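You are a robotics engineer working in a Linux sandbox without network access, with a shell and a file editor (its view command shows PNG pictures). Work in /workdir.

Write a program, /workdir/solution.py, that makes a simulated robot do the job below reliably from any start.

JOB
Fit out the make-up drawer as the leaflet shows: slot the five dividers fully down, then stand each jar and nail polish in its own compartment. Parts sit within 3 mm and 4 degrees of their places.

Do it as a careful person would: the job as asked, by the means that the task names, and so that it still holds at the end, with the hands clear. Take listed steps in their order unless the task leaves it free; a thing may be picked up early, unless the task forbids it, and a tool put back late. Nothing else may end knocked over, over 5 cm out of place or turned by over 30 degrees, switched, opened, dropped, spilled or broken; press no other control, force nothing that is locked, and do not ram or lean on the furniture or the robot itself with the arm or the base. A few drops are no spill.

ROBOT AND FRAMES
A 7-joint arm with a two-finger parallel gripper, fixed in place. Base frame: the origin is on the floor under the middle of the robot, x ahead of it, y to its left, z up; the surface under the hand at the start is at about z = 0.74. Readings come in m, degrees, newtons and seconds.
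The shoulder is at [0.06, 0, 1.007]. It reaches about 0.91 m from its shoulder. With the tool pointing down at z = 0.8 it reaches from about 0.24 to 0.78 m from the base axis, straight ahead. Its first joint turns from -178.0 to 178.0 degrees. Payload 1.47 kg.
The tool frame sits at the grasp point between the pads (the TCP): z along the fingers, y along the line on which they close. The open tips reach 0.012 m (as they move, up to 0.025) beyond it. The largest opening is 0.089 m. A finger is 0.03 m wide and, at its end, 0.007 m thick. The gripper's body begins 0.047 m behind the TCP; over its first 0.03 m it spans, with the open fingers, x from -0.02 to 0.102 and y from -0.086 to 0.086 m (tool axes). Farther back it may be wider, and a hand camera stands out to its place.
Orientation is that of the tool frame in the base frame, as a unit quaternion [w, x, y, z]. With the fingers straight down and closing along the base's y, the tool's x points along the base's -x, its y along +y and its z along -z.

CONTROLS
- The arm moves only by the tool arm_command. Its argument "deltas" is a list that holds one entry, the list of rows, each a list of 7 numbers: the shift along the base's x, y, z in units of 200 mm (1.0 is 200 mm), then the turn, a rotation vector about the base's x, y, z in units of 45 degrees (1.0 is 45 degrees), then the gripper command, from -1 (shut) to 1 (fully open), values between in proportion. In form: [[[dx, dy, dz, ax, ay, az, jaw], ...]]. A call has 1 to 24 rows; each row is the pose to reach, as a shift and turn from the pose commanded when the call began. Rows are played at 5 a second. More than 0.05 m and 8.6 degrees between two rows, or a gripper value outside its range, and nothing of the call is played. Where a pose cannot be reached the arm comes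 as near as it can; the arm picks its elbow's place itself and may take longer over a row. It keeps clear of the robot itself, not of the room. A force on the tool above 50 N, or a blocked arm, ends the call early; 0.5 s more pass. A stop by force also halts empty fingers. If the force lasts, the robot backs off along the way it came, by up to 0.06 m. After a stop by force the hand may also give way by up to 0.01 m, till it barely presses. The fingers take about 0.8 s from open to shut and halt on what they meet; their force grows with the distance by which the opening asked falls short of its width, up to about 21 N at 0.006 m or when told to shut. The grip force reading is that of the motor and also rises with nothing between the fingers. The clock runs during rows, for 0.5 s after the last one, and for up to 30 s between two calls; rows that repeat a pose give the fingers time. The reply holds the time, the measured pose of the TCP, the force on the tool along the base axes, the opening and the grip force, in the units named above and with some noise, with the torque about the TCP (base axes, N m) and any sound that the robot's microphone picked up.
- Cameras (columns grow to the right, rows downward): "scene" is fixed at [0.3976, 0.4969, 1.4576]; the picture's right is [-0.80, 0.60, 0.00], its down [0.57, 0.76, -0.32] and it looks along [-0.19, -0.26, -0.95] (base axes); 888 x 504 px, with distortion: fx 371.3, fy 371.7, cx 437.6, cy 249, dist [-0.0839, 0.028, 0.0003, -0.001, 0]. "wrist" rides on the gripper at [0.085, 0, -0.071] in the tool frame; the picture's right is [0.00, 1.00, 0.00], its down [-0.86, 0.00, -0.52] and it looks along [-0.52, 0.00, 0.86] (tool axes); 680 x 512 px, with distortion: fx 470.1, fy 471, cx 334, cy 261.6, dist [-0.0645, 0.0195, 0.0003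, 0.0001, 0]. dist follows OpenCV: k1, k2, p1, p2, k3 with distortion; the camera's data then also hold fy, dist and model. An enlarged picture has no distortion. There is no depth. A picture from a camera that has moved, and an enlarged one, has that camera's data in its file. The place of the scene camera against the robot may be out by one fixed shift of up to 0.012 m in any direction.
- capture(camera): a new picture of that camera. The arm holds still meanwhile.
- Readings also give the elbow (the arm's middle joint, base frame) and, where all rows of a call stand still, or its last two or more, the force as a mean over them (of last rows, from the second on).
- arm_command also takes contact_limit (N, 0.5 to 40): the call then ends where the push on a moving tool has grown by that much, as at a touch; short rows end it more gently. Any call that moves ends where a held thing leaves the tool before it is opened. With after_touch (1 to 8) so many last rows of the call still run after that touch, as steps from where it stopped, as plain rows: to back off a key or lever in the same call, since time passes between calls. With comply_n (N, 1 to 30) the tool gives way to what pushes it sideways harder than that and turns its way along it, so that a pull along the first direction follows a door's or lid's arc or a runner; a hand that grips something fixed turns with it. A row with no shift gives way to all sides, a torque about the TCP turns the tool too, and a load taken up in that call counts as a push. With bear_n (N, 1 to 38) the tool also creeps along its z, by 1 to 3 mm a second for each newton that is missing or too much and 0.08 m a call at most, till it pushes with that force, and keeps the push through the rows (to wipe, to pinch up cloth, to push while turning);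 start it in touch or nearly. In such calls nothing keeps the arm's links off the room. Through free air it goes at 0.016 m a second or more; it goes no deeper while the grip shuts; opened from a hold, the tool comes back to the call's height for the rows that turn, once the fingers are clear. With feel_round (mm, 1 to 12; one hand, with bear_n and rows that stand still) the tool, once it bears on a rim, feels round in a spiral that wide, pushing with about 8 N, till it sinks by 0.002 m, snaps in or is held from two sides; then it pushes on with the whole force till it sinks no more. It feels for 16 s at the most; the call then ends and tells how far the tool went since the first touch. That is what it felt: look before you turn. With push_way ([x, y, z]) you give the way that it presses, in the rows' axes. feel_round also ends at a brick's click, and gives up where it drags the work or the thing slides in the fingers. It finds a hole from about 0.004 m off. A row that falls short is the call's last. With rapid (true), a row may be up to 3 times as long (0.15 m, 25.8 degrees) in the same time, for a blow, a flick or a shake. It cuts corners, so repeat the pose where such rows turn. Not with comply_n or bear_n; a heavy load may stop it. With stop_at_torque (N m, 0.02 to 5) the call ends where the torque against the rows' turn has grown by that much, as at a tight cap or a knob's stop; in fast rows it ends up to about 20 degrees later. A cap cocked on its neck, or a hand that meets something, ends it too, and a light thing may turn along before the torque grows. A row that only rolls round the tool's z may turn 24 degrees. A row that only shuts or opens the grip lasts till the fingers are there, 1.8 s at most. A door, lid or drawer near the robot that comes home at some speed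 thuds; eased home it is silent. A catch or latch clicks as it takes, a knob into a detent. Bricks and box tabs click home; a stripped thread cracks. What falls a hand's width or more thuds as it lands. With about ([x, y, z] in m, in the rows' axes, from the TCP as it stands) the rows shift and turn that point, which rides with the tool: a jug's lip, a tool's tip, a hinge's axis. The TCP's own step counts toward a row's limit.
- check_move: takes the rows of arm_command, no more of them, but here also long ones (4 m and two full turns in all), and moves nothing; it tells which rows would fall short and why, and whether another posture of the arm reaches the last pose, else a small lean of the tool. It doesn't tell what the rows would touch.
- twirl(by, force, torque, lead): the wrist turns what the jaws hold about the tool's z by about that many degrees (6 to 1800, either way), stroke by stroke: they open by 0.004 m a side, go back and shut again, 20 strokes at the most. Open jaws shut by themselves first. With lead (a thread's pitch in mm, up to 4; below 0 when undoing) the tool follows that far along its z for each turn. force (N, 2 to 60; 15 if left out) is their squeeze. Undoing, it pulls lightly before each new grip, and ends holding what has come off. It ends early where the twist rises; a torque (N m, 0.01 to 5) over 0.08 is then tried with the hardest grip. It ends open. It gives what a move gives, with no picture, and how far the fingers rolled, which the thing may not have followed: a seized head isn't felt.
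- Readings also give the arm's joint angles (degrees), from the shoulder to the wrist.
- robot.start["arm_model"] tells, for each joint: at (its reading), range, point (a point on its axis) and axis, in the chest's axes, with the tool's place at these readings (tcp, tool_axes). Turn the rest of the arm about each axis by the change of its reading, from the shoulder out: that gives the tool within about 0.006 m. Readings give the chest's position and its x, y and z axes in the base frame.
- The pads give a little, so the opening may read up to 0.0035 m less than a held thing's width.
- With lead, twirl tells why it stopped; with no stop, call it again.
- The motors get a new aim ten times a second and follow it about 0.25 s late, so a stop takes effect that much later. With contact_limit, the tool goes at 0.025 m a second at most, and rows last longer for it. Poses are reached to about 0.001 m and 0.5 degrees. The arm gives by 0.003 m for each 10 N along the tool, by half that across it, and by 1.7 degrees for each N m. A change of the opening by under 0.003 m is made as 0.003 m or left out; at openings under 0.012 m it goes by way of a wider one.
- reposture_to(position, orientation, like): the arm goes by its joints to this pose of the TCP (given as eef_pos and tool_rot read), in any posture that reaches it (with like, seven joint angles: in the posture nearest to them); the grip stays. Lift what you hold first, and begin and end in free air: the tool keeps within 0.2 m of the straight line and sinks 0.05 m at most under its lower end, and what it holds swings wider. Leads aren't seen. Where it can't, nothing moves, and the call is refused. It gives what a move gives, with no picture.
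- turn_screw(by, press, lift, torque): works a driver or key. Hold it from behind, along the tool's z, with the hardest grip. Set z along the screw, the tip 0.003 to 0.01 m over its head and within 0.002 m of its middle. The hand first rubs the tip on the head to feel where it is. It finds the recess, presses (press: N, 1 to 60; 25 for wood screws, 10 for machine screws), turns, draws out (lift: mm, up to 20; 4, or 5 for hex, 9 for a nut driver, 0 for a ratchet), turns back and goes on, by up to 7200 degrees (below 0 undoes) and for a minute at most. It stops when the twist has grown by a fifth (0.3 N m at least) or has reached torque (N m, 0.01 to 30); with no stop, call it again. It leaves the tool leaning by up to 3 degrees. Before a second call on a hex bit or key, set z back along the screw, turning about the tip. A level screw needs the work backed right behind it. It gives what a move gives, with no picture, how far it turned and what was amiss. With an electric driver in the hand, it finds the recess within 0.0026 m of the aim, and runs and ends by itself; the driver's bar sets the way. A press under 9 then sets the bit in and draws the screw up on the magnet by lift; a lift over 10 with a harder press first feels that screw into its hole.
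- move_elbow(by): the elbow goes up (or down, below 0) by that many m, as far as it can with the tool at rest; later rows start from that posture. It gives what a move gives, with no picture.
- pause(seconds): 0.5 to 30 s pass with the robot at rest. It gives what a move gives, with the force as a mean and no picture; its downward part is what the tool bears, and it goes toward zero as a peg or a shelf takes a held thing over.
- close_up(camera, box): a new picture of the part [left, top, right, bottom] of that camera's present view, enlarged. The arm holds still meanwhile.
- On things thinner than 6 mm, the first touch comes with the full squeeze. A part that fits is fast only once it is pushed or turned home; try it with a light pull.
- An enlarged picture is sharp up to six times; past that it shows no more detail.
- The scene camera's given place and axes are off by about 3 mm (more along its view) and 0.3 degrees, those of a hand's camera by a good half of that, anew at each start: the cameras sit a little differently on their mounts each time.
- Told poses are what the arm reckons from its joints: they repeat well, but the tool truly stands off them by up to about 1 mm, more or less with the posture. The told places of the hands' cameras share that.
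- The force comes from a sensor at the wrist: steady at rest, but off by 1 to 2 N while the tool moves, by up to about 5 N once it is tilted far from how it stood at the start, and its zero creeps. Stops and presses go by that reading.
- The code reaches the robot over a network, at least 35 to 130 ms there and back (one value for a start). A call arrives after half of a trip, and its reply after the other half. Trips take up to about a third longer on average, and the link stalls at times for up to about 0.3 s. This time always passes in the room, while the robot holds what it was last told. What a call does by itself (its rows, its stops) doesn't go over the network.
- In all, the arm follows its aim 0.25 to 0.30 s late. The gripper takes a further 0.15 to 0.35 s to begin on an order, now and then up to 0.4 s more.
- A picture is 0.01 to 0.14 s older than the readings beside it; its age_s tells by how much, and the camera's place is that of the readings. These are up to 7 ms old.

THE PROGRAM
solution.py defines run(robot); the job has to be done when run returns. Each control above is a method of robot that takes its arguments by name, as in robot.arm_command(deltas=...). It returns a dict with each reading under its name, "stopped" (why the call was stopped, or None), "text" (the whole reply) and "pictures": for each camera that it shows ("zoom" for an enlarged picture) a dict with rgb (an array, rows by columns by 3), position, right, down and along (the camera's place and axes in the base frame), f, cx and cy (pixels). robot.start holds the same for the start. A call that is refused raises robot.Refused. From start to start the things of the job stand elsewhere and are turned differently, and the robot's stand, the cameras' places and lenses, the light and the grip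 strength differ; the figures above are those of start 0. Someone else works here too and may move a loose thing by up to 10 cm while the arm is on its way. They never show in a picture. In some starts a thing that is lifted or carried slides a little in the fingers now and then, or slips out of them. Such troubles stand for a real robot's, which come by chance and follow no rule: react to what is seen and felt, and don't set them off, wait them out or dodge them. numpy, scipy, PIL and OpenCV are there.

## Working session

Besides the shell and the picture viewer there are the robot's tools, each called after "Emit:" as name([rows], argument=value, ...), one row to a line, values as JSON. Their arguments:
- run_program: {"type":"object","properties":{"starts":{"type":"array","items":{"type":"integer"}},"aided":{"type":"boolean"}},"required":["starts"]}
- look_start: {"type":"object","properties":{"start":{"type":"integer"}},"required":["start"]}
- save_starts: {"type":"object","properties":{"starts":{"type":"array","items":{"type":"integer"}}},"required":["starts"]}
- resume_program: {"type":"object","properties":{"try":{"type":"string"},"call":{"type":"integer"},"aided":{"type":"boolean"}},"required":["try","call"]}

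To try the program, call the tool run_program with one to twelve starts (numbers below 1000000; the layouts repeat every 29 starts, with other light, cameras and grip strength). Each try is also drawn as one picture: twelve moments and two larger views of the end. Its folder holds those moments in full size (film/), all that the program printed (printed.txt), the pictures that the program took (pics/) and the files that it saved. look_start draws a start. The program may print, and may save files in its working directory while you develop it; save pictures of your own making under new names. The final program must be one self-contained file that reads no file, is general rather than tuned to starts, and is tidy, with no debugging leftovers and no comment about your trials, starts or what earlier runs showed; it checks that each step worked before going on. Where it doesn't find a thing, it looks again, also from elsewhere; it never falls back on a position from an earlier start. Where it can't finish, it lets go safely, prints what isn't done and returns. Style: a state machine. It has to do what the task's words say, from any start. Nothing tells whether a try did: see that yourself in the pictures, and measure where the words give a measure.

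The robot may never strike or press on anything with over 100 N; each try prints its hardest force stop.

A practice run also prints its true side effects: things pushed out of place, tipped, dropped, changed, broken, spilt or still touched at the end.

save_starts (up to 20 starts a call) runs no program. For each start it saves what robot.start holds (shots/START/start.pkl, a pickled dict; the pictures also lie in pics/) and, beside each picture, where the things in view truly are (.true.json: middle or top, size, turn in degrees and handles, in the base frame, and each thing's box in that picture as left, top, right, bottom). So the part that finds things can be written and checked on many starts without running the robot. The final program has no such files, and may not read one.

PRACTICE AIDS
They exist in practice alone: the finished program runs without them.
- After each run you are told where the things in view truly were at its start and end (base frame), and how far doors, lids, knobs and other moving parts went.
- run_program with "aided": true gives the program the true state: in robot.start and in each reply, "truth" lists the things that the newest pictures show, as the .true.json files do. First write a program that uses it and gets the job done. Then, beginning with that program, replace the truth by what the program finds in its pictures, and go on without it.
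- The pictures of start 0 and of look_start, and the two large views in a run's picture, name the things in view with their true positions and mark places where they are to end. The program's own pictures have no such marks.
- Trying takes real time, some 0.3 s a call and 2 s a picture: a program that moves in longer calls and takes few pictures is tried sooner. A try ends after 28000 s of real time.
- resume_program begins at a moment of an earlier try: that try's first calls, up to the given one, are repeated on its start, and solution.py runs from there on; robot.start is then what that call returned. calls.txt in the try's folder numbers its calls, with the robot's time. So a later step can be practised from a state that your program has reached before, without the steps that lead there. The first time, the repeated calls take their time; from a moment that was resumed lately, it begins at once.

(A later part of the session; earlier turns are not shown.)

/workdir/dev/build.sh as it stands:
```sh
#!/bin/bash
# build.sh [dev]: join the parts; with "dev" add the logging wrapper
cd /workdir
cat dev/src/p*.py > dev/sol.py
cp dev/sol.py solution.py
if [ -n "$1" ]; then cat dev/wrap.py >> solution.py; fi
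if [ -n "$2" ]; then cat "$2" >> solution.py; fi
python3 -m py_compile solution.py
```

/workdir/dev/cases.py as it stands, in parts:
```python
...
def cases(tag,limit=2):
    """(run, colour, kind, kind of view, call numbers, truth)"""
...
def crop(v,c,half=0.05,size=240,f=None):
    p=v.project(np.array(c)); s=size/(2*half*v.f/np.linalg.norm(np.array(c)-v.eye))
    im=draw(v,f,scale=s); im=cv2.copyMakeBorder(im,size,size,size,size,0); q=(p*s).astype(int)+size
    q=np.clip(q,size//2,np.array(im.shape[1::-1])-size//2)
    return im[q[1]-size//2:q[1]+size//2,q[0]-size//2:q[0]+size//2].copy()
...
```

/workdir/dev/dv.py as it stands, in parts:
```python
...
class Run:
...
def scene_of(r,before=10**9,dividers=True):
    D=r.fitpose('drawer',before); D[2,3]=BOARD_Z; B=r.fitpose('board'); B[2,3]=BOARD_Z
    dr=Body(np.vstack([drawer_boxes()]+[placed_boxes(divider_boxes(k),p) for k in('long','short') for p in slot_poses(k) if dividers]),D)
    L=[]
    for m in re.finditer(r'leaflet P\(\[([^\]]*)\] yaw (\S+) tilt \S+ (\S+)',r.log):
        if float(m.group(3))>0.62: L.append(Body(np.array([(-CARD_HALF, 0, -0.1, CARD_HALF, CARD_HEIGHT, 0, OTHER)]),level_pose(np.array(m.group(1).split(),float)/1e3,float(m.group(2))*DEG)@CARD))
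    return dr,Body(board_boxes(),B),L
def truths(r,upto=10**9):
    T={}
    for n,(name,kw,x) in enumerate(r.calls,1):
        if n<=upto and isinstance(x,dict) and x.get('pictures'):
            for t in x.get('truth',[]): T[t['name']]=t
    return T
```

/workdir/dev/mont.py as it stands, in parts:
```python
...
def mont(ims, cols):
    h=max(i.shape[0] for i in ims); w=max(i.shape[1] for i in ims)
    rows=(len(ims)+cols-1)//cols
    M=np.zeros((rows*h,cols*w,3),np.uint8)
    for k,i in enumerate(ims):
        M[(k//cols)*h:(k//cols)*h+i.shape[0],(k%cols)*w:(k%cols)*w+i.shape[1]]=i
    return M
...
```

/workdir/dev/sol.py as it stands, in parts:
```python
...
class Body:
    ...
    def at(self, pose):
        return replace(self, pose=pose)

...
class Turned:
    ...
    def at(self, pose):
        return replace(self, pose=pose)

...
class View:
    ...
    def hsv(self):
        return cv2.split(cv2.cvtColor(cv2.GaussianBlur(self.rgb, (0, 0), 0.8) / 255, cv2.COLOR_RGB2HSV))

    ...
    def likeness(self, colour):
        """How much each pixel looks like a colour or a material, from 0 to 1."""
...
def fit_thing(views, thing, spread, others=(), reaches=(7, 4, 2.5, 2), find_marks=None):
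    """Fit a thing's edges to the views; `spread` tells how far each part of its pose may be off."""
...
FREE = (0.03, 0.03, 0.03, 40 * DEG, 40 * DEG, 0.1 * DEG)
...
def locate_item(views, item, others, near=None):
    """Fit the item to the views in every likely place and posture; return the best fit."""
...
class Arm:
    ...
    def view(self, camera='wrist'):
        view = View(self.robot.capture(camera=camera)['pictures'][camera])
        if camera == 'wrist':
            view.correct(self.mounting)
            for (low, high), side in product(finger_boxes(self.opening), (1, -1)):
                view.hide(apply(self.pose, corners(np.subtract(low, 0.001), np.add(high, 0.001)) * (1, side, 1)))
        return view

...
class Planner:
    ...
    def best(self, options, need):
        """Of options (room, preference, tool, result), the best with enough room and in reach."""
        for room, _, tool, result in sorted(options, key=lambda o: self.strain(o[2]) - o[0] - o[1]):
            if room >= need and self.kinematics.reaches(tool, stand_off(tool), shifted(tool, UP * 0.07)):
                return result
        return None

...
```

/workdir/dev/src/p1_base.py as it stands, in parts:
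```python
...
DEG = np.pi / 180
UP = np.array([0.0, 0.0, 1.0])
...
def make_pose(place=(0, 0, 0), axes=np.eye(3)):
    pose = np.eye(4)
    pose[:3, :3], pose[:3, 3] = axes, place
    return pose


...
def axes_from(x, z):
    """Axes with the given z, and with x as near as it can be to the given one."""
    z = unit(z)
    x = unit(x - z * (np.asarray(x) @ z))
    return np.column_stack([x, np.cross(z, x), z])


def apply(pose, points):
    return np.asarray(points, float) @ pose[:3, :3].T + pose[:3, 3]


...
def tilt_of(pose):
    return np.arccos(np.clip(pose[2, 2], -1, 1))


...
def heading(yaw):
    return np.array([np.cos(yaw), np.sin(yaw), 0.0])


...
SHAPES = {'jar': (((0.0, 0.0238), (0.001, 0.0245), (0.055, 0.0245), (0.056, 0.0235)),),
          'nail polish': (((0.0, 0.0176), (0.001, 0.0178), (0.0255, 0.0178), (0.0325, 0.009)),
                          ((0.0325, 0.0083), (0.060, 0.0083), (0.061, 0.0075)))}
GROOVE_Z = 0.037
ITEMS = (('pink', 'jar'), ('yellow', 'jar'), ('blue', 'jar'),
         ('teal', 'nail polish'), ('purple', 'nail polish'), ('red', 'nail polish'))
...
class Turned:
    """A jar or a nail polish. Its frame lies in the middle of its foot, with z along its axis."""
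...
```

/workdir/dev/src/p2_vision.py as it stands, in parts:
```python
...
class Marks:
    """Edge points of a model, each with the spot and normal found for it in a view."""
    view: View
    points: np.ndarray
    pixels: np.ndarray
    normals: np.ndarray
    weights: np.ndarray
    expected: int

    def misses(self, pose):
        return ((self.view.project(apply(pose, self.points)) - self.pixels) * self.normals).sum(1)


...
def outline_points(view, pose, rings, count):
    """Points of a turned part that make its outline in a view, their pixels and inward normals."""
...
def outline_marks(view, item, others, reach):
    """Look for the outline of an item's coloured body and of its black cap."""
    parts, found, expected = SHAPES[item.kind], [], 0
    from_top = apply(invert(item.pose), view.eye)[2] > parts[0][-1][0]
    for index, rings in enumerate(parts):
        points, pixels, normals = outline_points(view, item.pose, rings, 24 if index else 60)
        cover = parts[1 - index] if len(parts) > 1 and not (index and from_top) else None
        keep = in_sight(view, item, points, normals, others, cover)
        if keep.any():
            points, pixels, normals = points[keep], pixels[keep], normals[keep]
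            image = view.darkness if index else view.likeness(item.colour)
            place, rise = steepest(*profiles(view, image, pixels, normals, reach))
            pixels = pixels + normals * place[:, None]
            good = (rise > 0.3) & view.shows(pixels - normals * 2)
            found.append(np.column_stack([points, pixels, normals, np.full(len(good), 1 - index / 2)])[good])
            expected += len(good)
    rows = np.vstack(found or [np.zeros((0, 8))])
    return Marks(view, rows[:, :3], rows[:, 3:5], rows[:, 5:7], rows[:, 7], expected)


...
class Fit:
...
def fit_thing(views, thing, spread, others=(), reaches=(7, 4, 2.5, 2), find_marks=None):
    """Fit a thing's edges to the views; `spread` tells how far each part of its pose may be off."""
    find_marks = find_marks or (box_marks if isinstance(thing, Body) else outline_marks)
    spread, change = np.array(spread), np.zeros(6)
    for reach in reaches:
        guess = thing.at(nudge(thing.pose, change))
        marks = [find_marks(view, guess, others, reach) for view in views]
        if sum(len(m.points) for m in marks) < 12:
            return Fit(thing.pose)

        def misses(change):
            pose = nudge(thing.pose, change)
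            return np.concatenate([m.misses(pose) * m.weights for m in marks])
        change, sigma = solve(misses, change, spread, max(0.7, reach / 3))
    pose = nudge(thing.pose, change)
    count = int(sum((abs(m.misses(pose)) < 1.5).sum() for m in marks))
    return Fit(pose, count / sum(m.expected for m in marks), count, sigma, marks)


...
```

View /workdir/dev/m0.png

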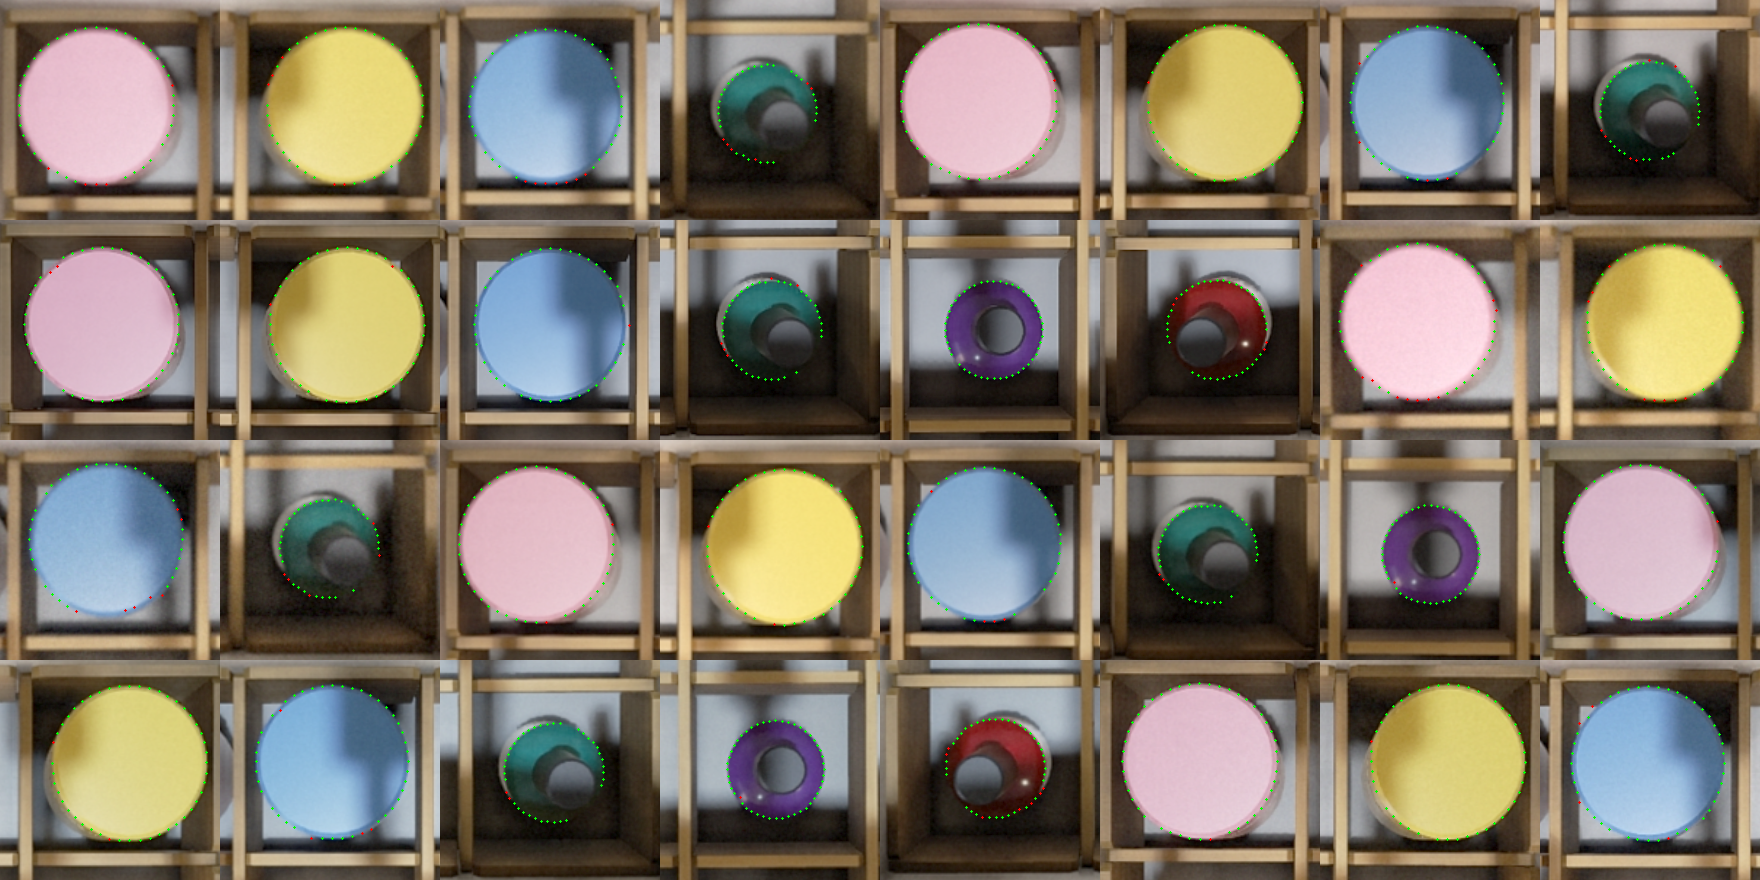

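```bash
cd /workdir; cat > dev/b9.py <<'EOF'
from cases import *
import time
def axis_err(t,pose):
    return tilt_of(pose)/DEG-t['tilt']
def centre(it): return apply(it.pose,UP*SHAPES[it.kind][-1][-1][0]/2)
if __name__=='__main__':
  for d in sorted(glob.glob('runs/015_*')):
    r=Run(d); m=re.search(r'\[(\d+)\] == survey_items',r.log); ns=[n for n in sorted(r.files) if n>int(m.group(1))][:2]
    dr,bo,L=scene_of(r,ns[1]); T=truths(r,ns[1]); views=[r.view(n) for n in ns]; s=d[-3:]; t0=time.time()
    for c,k in ITEMS:
        f=locate_item(views,Turned(c,k,None),[dr,bo,*L]); t=T.get(c+' '+k)
        s+=' %s:'%c[:3]+('none' if f.pose is None else '%.0fmm/%.0f(%d)/%.2f'%(np.linalg.norm(centre(Turned(c,k,f.pose))-t['centre'])*1e3,axis_err(t,f.pose),t['tilt'],f.support))
    print(s,'%.1fs'%(time.time()-t0))
  for r,c,k,w,calls,t in cases('015',2):
    if w=='locate' and t['tilt']>2:
        dr,bo,L=scene_of(r,calls[0]); views=[r.view(n) for n in calls]
        f=locate_item(views,Turned(c,k,None),[dr,bo,*L],np.array(t['centre']))
        print(r.d[-3:],c,calls,'none' if f.pose is None else ((centre(Turned(c,k,f.pose))-t['centre']).round(4)*1e3,round(axis_err(t,f.pose),1),t['tilt'],round(f.support,2),f.count))
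EOF
python3 dev/b9.py
```

```text
116 pin:4mm/1(0)/1.00 yel:2mm/2(0)/0.80 blu:4mm/2(0)/0.87 tea:6mm/3(0)/0.84 pur:3mm/3(90)/0.54 red:1mm/2(0)/0.77 2.1s
119 pin:5mm/2(0)/0.99 yel:1mm/2(20)/0.91 blu:4mm/3(0)/0.87 tea:4mm/3(0)/0.82 pur:none red:14mm/7(0)/0.70 1.8s
125 pin:6mm/-2(90)/0.98 yel:1mm/2(0)/0.89 blu:1mm/1(18)/0.85 tea:3mm/2(0)/0.75 pur:4mm/2(0)/0.71 red:18mm/6(0)/0.63 2.2s
128 pin:3mm/0(17)/1.00 yel:8mm/2(90)/0.97 blu:14mm/2(90)/1.00 tea:5mm/1(0)/0.86 pur:4mm/6(0)/0.71 red:3mm/3(0)/0.73 1.8s
134 pin:2mm/1(0)/0.98 yel:4mm/4(0)/0.68 blu:1mm/2(0)/0.85 tea:2mm/2(0)/0.80 pur:28mm/-49(90)/0.42 red:6mm/4(0)/0.68 2.4s
139 pin:2mm/2(0)/0.86 yel:5mm/2(0)/0.91 blu:3mm/4(0)/0.88 tea:3mm/2(0)/0.80 pur:9mm/1(0)/0.67 red:none 1.8s
144 pin:2mm/2(0)/0.97 yel:8mm/-25(90)/0.90 blu:2mm/3(0)/0.93 tea:2mm/2(0)/0.90 pur:2mm/19(0)/0.65 red:1mm/2(0)/0.81 1.4s
150 pin:3mm/2(0)/0.82 yel:2mm/2(0)/0.90 blu:1mm/-3(16)/0.83 tea:2mm/1(0)/0.82 pur:1mm/4(0)/0.69 red:14mm/0(0)/0.93 1.7s
116 purple [730, 736] (array([-1.9,  0. , -3.5]), np.float64(2.1), 90, 0.45, 68)
116 purple [750, 756] (array([ -3.2, -27. ,  -2.8]), np.float64(-8.9), 90, 0.44, 63)
119 yellow [418, 422] (array([0.6, 0.6, 0.2]), np.float64(-0.4), 20, 0.82, 99)
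119 purple [538, 544] (array([-2. , -1. , -3.7]), np.float64(6.8), 90, 0.42, 62)
119 purple [564, 570] (array([-1.1, -0.5, -3.6]), np.float64(4.1), 90, 0.43, 64)
119 purple [596, 598] (array([ 0. , -0.5,  0.7]), np.float64(0.0), 90, 0.67, 94)
119 purple [607, 611] (array([ 0. , -1.1,  0.8]), np.float64(-2.1), 90, 0.62, 88)
125 pink [336, 342] (array([-0.1,  0.2,  0.6]), np.float64(-2.2), 90, 0.76, 91)
125 pink [369, 371] (array([-0.5,  0.3, -0.8]), np.float64(-1.3), 90, 0.71, 85)
125 pink [394, 396] (array([-0.6, -0.1, -0.9]), np.float64(-1.5), 90, 0.68, 81)
128 pink [329, 331] (array([ 0.7, -0.8,  0.1]), np.float64(0.4), 17, 0.98, 118)
128 yellow [384, 390] (array([ 1.5, -0.8,  0.6]), np.float64(-2.7), 90, 0.82, 98)
128 yellow [417, 419] (array([ 1.5, -0.8,  0.1]), np.float64(-0.1), 90, 0.9, 108)
128 blue [472, 478] (array([ 1. , -1.1, -0.2]), np.float64(2.0), 90, 0.72, 86)
128 blue [505, 507] (array([ 0.8,  0.4, -0.7]), np.float64(-0.1), 90, 0.92, 110)
134 purple [445, 451] (array([-0.5,  0.1, -2.5]), np.float64(0.1), 90, 0.46, 68)
134 purple [457, 463] (array([-23. ,   4.1,  -0.6]), np.float64(0.5), 90, 0.47, 67)
139 red [620, 626] (array([-0.8,  0.8, -1.4]), np.float64(-1.2), 90, 0.49, 73)
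139 red [640, 646] (array([-0.9,  0.3, -1.7]), np.float64(-1.6), 90, 0.49, 73)
144 yellow [361, 365] (array([ 0.5, -0.5,  0.7]), np.float64(-3.0), 90, 0.7, 84)
150 blue [406, 408] (array([-0.5, -0.1, -1.4]), np.float64(-1.5), 16, 0.76, 91)
150 red [548, 554] (array([-1. , -0.1, -0.1]), np.float64(2.6), 90, 0.45, 64)
150 red [560, 566] (array([  3.1, -22.4,   7. ]), np.float64(-11.0), 90, 0.37, 43)
```

```bash
cd /workdir; cat > dev/b10.py <<'EOF'
from b9 import *
ims=[]
for d,c,calls in (('116','purple',[750,756]),('134','purple',[457,463]),('150','red',[560,566]),('139','red',[620,626])):
    r=Run('runs/015_start'+d); t=truths(r,calls[-1])[c+' nail polish']; dr,bo,L=scene_of(r,calls[0]); views=[r.view(n) for n in calls]
    ax=heading((t['yaw']+90)*DEG); fs=[fit_thing(views,Turned(c,'nail polish',make_pose(np.array(t['centre'])-a*.0305,axes_from(UP,a))),FREE,[dr,bo,*L],(8,4,3)) for a in (ax,-ax)]
    f=max(fs,key=lambda f:f.support); print([round(f.support,2) for f in fs])
    for v in views:
        ims.append(crop(v,t['centre'],.045,230,f)); keep=v.rgb
        v.rgb=np.dstack([v.likeness(c)*255]*3); ims.append(crop(v,t['centre'],.045,230))
        v.rgb=np.dstack([v.hsv[1]*255]*3); ims.append(crop(v,t['centre'],.045,230))
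        v.rgb=np.dstack([(v.darkness+3.3)*140]*3).clip(0,255); ims.append(crop(v,t['centre'],.045,230)); v.rgb=keep
cv2.imwrite('dev/m0.png',mont(ims,8))
EOF
python3 dev/b10.py
```

```text
[0.4, 0.0]
[0.0, 0.45]
[0.37, 0.0]
[0.49, 0.0]
```

View /workdir/dev/m0.png

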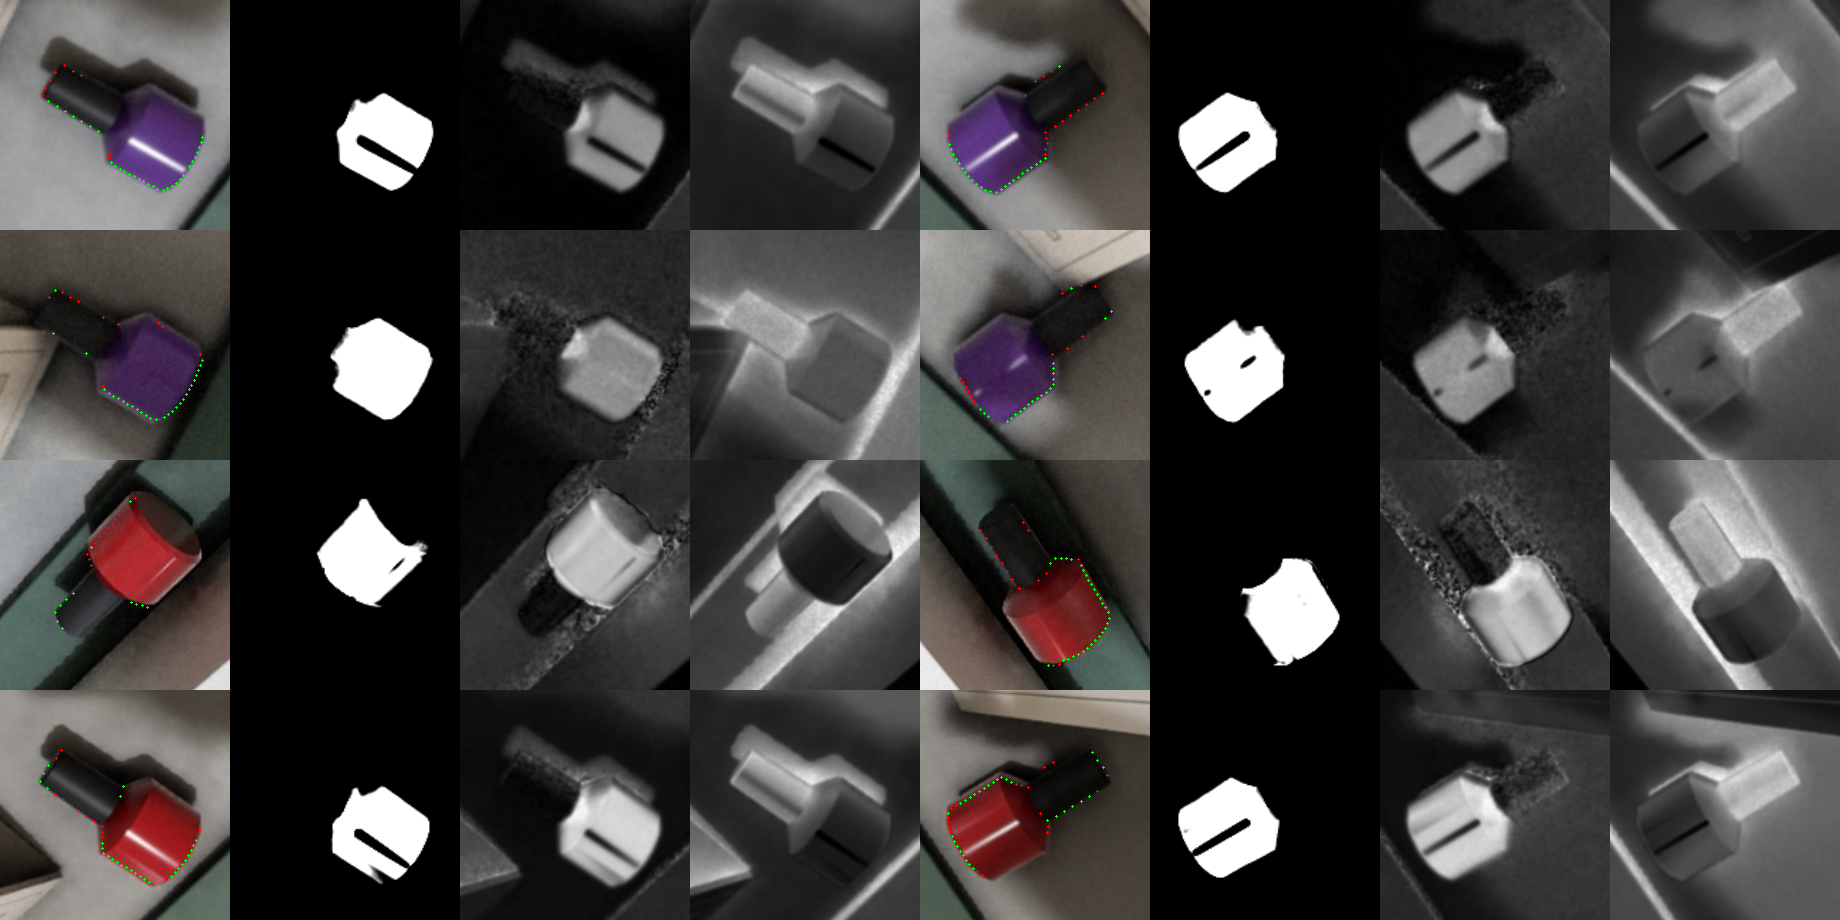

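```bash
cd /workdir; cat > dev/b11.py <<'EOF'
from b9 import *
import sol
from scipy.optimize import minimize
data=[]
for r,c,k,w,calls,t in cases('015',1):
    if k!='jar' and w=='locate':
        dr,bo,L=scene_of(r,calls[0]); views=[r.view(n) for n in calls]; others=[dr,bo,*L]
        axs=[UP] if t['tilt']<2 else [heading((t['yaw']+90)*DEG)*s for s in(1,-1)]
        f=max((fit_thing(views,Turned(c,k,make_pose(np.array(t['centre'])-a*.0305,axes_from(UP if a[2]<.5 else (1,0,0),a))),FREE,others,(8,4,3)) for a in axs),key=lambda f:f.support)
        data.append((views,Turned(c,k,f.pose),others,t))
def setshape(p):
    rb,zs,zn,rn,rc,z0=np.array(p)/1e3
    sol.SHAPES['nail polish']=(((z0,rb-.0003),(z0+.001,rb),(zs,rb),(zn,rn)),((zn,rc),(.060,rc),(.061,rc-.0008)))
def score(p):
    setshape(p); S=[]
    for views,it,others,t in data:
        f=fit_thing(views,it,FREE,others,(5,3,3)); S.append((t['tilt']>2,f.support,(centre(it.at(f.pose))-t['centre'])[2]*1e3,abs(axis_err(t,f.pose))))
    S=np.array(S); l=S[:,0]>0
    return S[l,1:].mean(0),S[~l,1:].mean(0),S[:,1].min()
p=np.array([16.8,25.5,32.5,9,8,0.5]); best=score(p); print(len(data),p,best)
val=lambda s:s[0][0]+s[1][0]
for it in range(2):
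  for i,d in enumerate((.4,.8,.8,1,.3,.5)):
    for sg in(1,-1):
        while True:
            q=p.copy(); q[i]+=sg*d; s=score(q)
            if val(s)>val(best)+.002: p,best=q,s; print(p,np.round(best[0],2),np.round(best[1],2),round(best[2],2),flush=True)
            else: break
EOF
timeout 550 python3 dev/b11.py
```

```text
21 [16.8 25.5 32.5  9.   8.   0.5] (array([0.62664071, 0.24467476, 2.02396762]), array([0.62947692, 1.52809985, 1.4578241 ]), np.float64(0.5234899328859061))
[17.2 25.5 32.5  9.   8.   0.5] [ 0.56 -0.21  2.37] [0.72 1.37 1.16] 0.49
[17.2 25.5 31.7  9.   8.   0.5] [ 0.57 -0.16  2.48] [0.73 1.5  1.15] 0.48
[17.2 25.5 31.7  8.   8.   0.5] [ 0.57 -0.06  2.27] [0.73 1.5  1.15] 0.49
```

```bash
cd /workdir; python3 - <<'EOF'
p='dev/src/p1_base.py'; s=open(p).read()
s=s.replace("""          'nail polish': (((0.0, 0.0176), (0.001, 0.0178), (0.0255, 0.0178), (0.0325, 0.009)),
                          ((0.0325, 0.0083), (0.060, 0.0083), (0.061, 0.0075)))}""",
"""          'nail polish': (((0.0005, 0.0176), (0.0015, 0.0179), (0.0255, 0.0179), (0.032, 0.009)),
                          ((0.032, 0.0081), (0.060, 0.0081), (0.061, 0.0073)))}
GLOSS = {'jar': 0.0, 'nail polish': 0.0008}  # how near its outline a body shows no colour""")
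open(p,'w').write(s)
p='dev/src/p2_vision.py'; s=open(p).read()
s=s.replace('''        points, pixels, normals = outline_points(view, item.pose, rings, 24 if index else 60)
''','''        rings = rings if index else tuple((z, radius - GLOSS[item.kind]) for z, radius in rings)
        points, pixels, normals = outline_points(view, item.pose, rings, 36 if index else 60)
''')
s=s.replace("rows[:, 7], expected)","rows[:, 7], expected, 2.2)")
s=s.replace("    expected: int\n","    expected: int\n    slack: float = 1.5\n")
s=s.replace("(abs(m.misses(pose)) < 1.5)","(abs(m.misses(pose)) < m.slack)")
open(p,'w').write(s)
EOF
dev/build.sh; python3 dev/b9.py | sed 's/np.float64//; s/array//'
```

```text
116 pin:4mm/1(0)/1.00 yel:2mm/2(0)/0.97 blu:4mm/2(0)/0.99 tea:3mm/1(0)/0.91 pur:24mm/64(90)/0.58 red:3mm/2(0)/0.87 0.9s
119 pin:5mm/2(0)/0.99 yel:1mm/2(20)/0.94 blu:4mm/3(0)/0.89 tea:4mm/1(0)/0.90 pur:25mm/-25(90)/0.48 red:10mm/5(0)/0.85 1.1s
125 pin:6mm/-2(90)/1.00 yel:1mm/2(0)/0.93 blu:1mm/1(18)/0.99 tea:1mm/1(0)/0.80 pur:4mm/2(0)/0.89 red:14mm/3(0)/0.73 1.7s
128 pin:3mm/0(17)/1.00 yel:8mm/2(90)/1.00 blu:14mm/2(90)/1.00 tea:3mm/0(0)/0.88 pur:7mm/2(0)/0.89 red:4mm/2(0)/0.94 0.8s
134 pin:2mm/1(0)/0.99 yel:4mm/4(0)/0.80 blu:1mm/2(0)/0.88 tea:2mm/0(0)/0.83 pur:17mm/10(90)/0.44 red:6mm/3(0)/0.88 1.3s
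139 pin:2mm/2(0)/0.89 yel:5mm/2(0)/0.98 blu:3mm/4(0)/0.93 tea:4mm/2(0)/0.96 pur:12mm/6(0)/0.76 red:11mm/2(90)/1.00 0.9s
144 pin:2mm/2(0)/1.00 yel:8mm/-25(90)/0.98 blu:2mm/3(0)/1.00 tea:2mm/2(0)/0.88 pur:9mm/11(0)/0.84 red:2mm/1(0)/0.91 0.8s
150 pin:3mm/2(0)/0.85 yel:2mm/2(0)/0.92 blu:1mm/-3(16)/0.91 tea:4mm/1(0)/0.93 pur:7mm/3(0)/0.74 red:1mm/1(0)/0.92 1.0s
116 purple [730, 736] (([-1.5, -0.2, -1.3]), (0.9), 90, 0.58, 101)
116 purple [750, 756] (([-1.7, -0.5, -1.1]), (1.3), 90, 0.57, 99)
119 yellow [418, 422] (([0.6, 0.6, 0.2]), (-0.4), 20, 0.88, 106)
119 purple [538, 544] (([-0.4, -0.9, -0.3]), (1.6), 90, 0.64, 110)
119 purple [564, 570] (([-0.3, -0.8, -0.8]), (2.5), 90, 0.69, 120)
119 purple [596, 598] (([0.1, 0.1, 0.8]), (1.6), 90, 0.79, 126)
119 purple [607, 611] (([ 0.1, -0.1,  1. ]), (1.4), 90, 0.81, 130)
125 pink [336, 342] (([-0.1,  0.2,  0.6]), (-2.2), 90, 0.93, 112)
125 pink [369, 371] (([-0.5,  0.3, -0.8]), (-1.3), 90, 0.76, 91)
125 pink [394, 396] (([-0.6, -0.1, -0.9]), (-1.5), 90, 0.77, 92)
128 pink [329, 331] (([ 0.7, -0.8,  0.1]), (0.4), 17, 1.0, 120)
128 yellow [384, 390] (([ 1.5, -0.8,  0.6]), (-2.7), 90, 0.91, 109)
128 yellow [417, 419] (([ 1.5, -0.8,  0.1]), (-0.1), 90, 1.0, 120)
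128 blue [472, 478] (([ 1. , -1.1, -0.2]), (2.0), 90, 0.76, 91)
128 blue [505, 507] (([ 0.8,  0.4, -0.7]), (-0.1), 90, 1.0, 120)
134 purple [445, 451] (([-0.2,  0.5,  0.7]), (-1.4), 90, 0.66, 114)
134 purple [457, 463] (([-0. ,  0.6,  0.1]), (0.8), 90, 0.62, 108)
139 red [620, 626] (([-1. ,  0.1,  0.7]), (3.8), 90, 0.66, 115)
139 red [640, 646] (([-0.9, -0.4,  0.6]), (3.9), 90, 0.66, 115)
144 yellow [361, 365] (([ 0.5, -0.5,  0.7]), (-3.0), 90, 0.83, 100)
150 blue [406, 408] (([-0.5, -0.1, -1.4]), (-1.5), 16, 0.82, 99)
150 red [548, 554] (([ 0.1,  0.1, -0.3]), (0.2), 90, 0.63, 102)
150 red [560, 566] (([-0.5,  1.1,  3. ]), (-4.7), 90, 0.47, 77)
```

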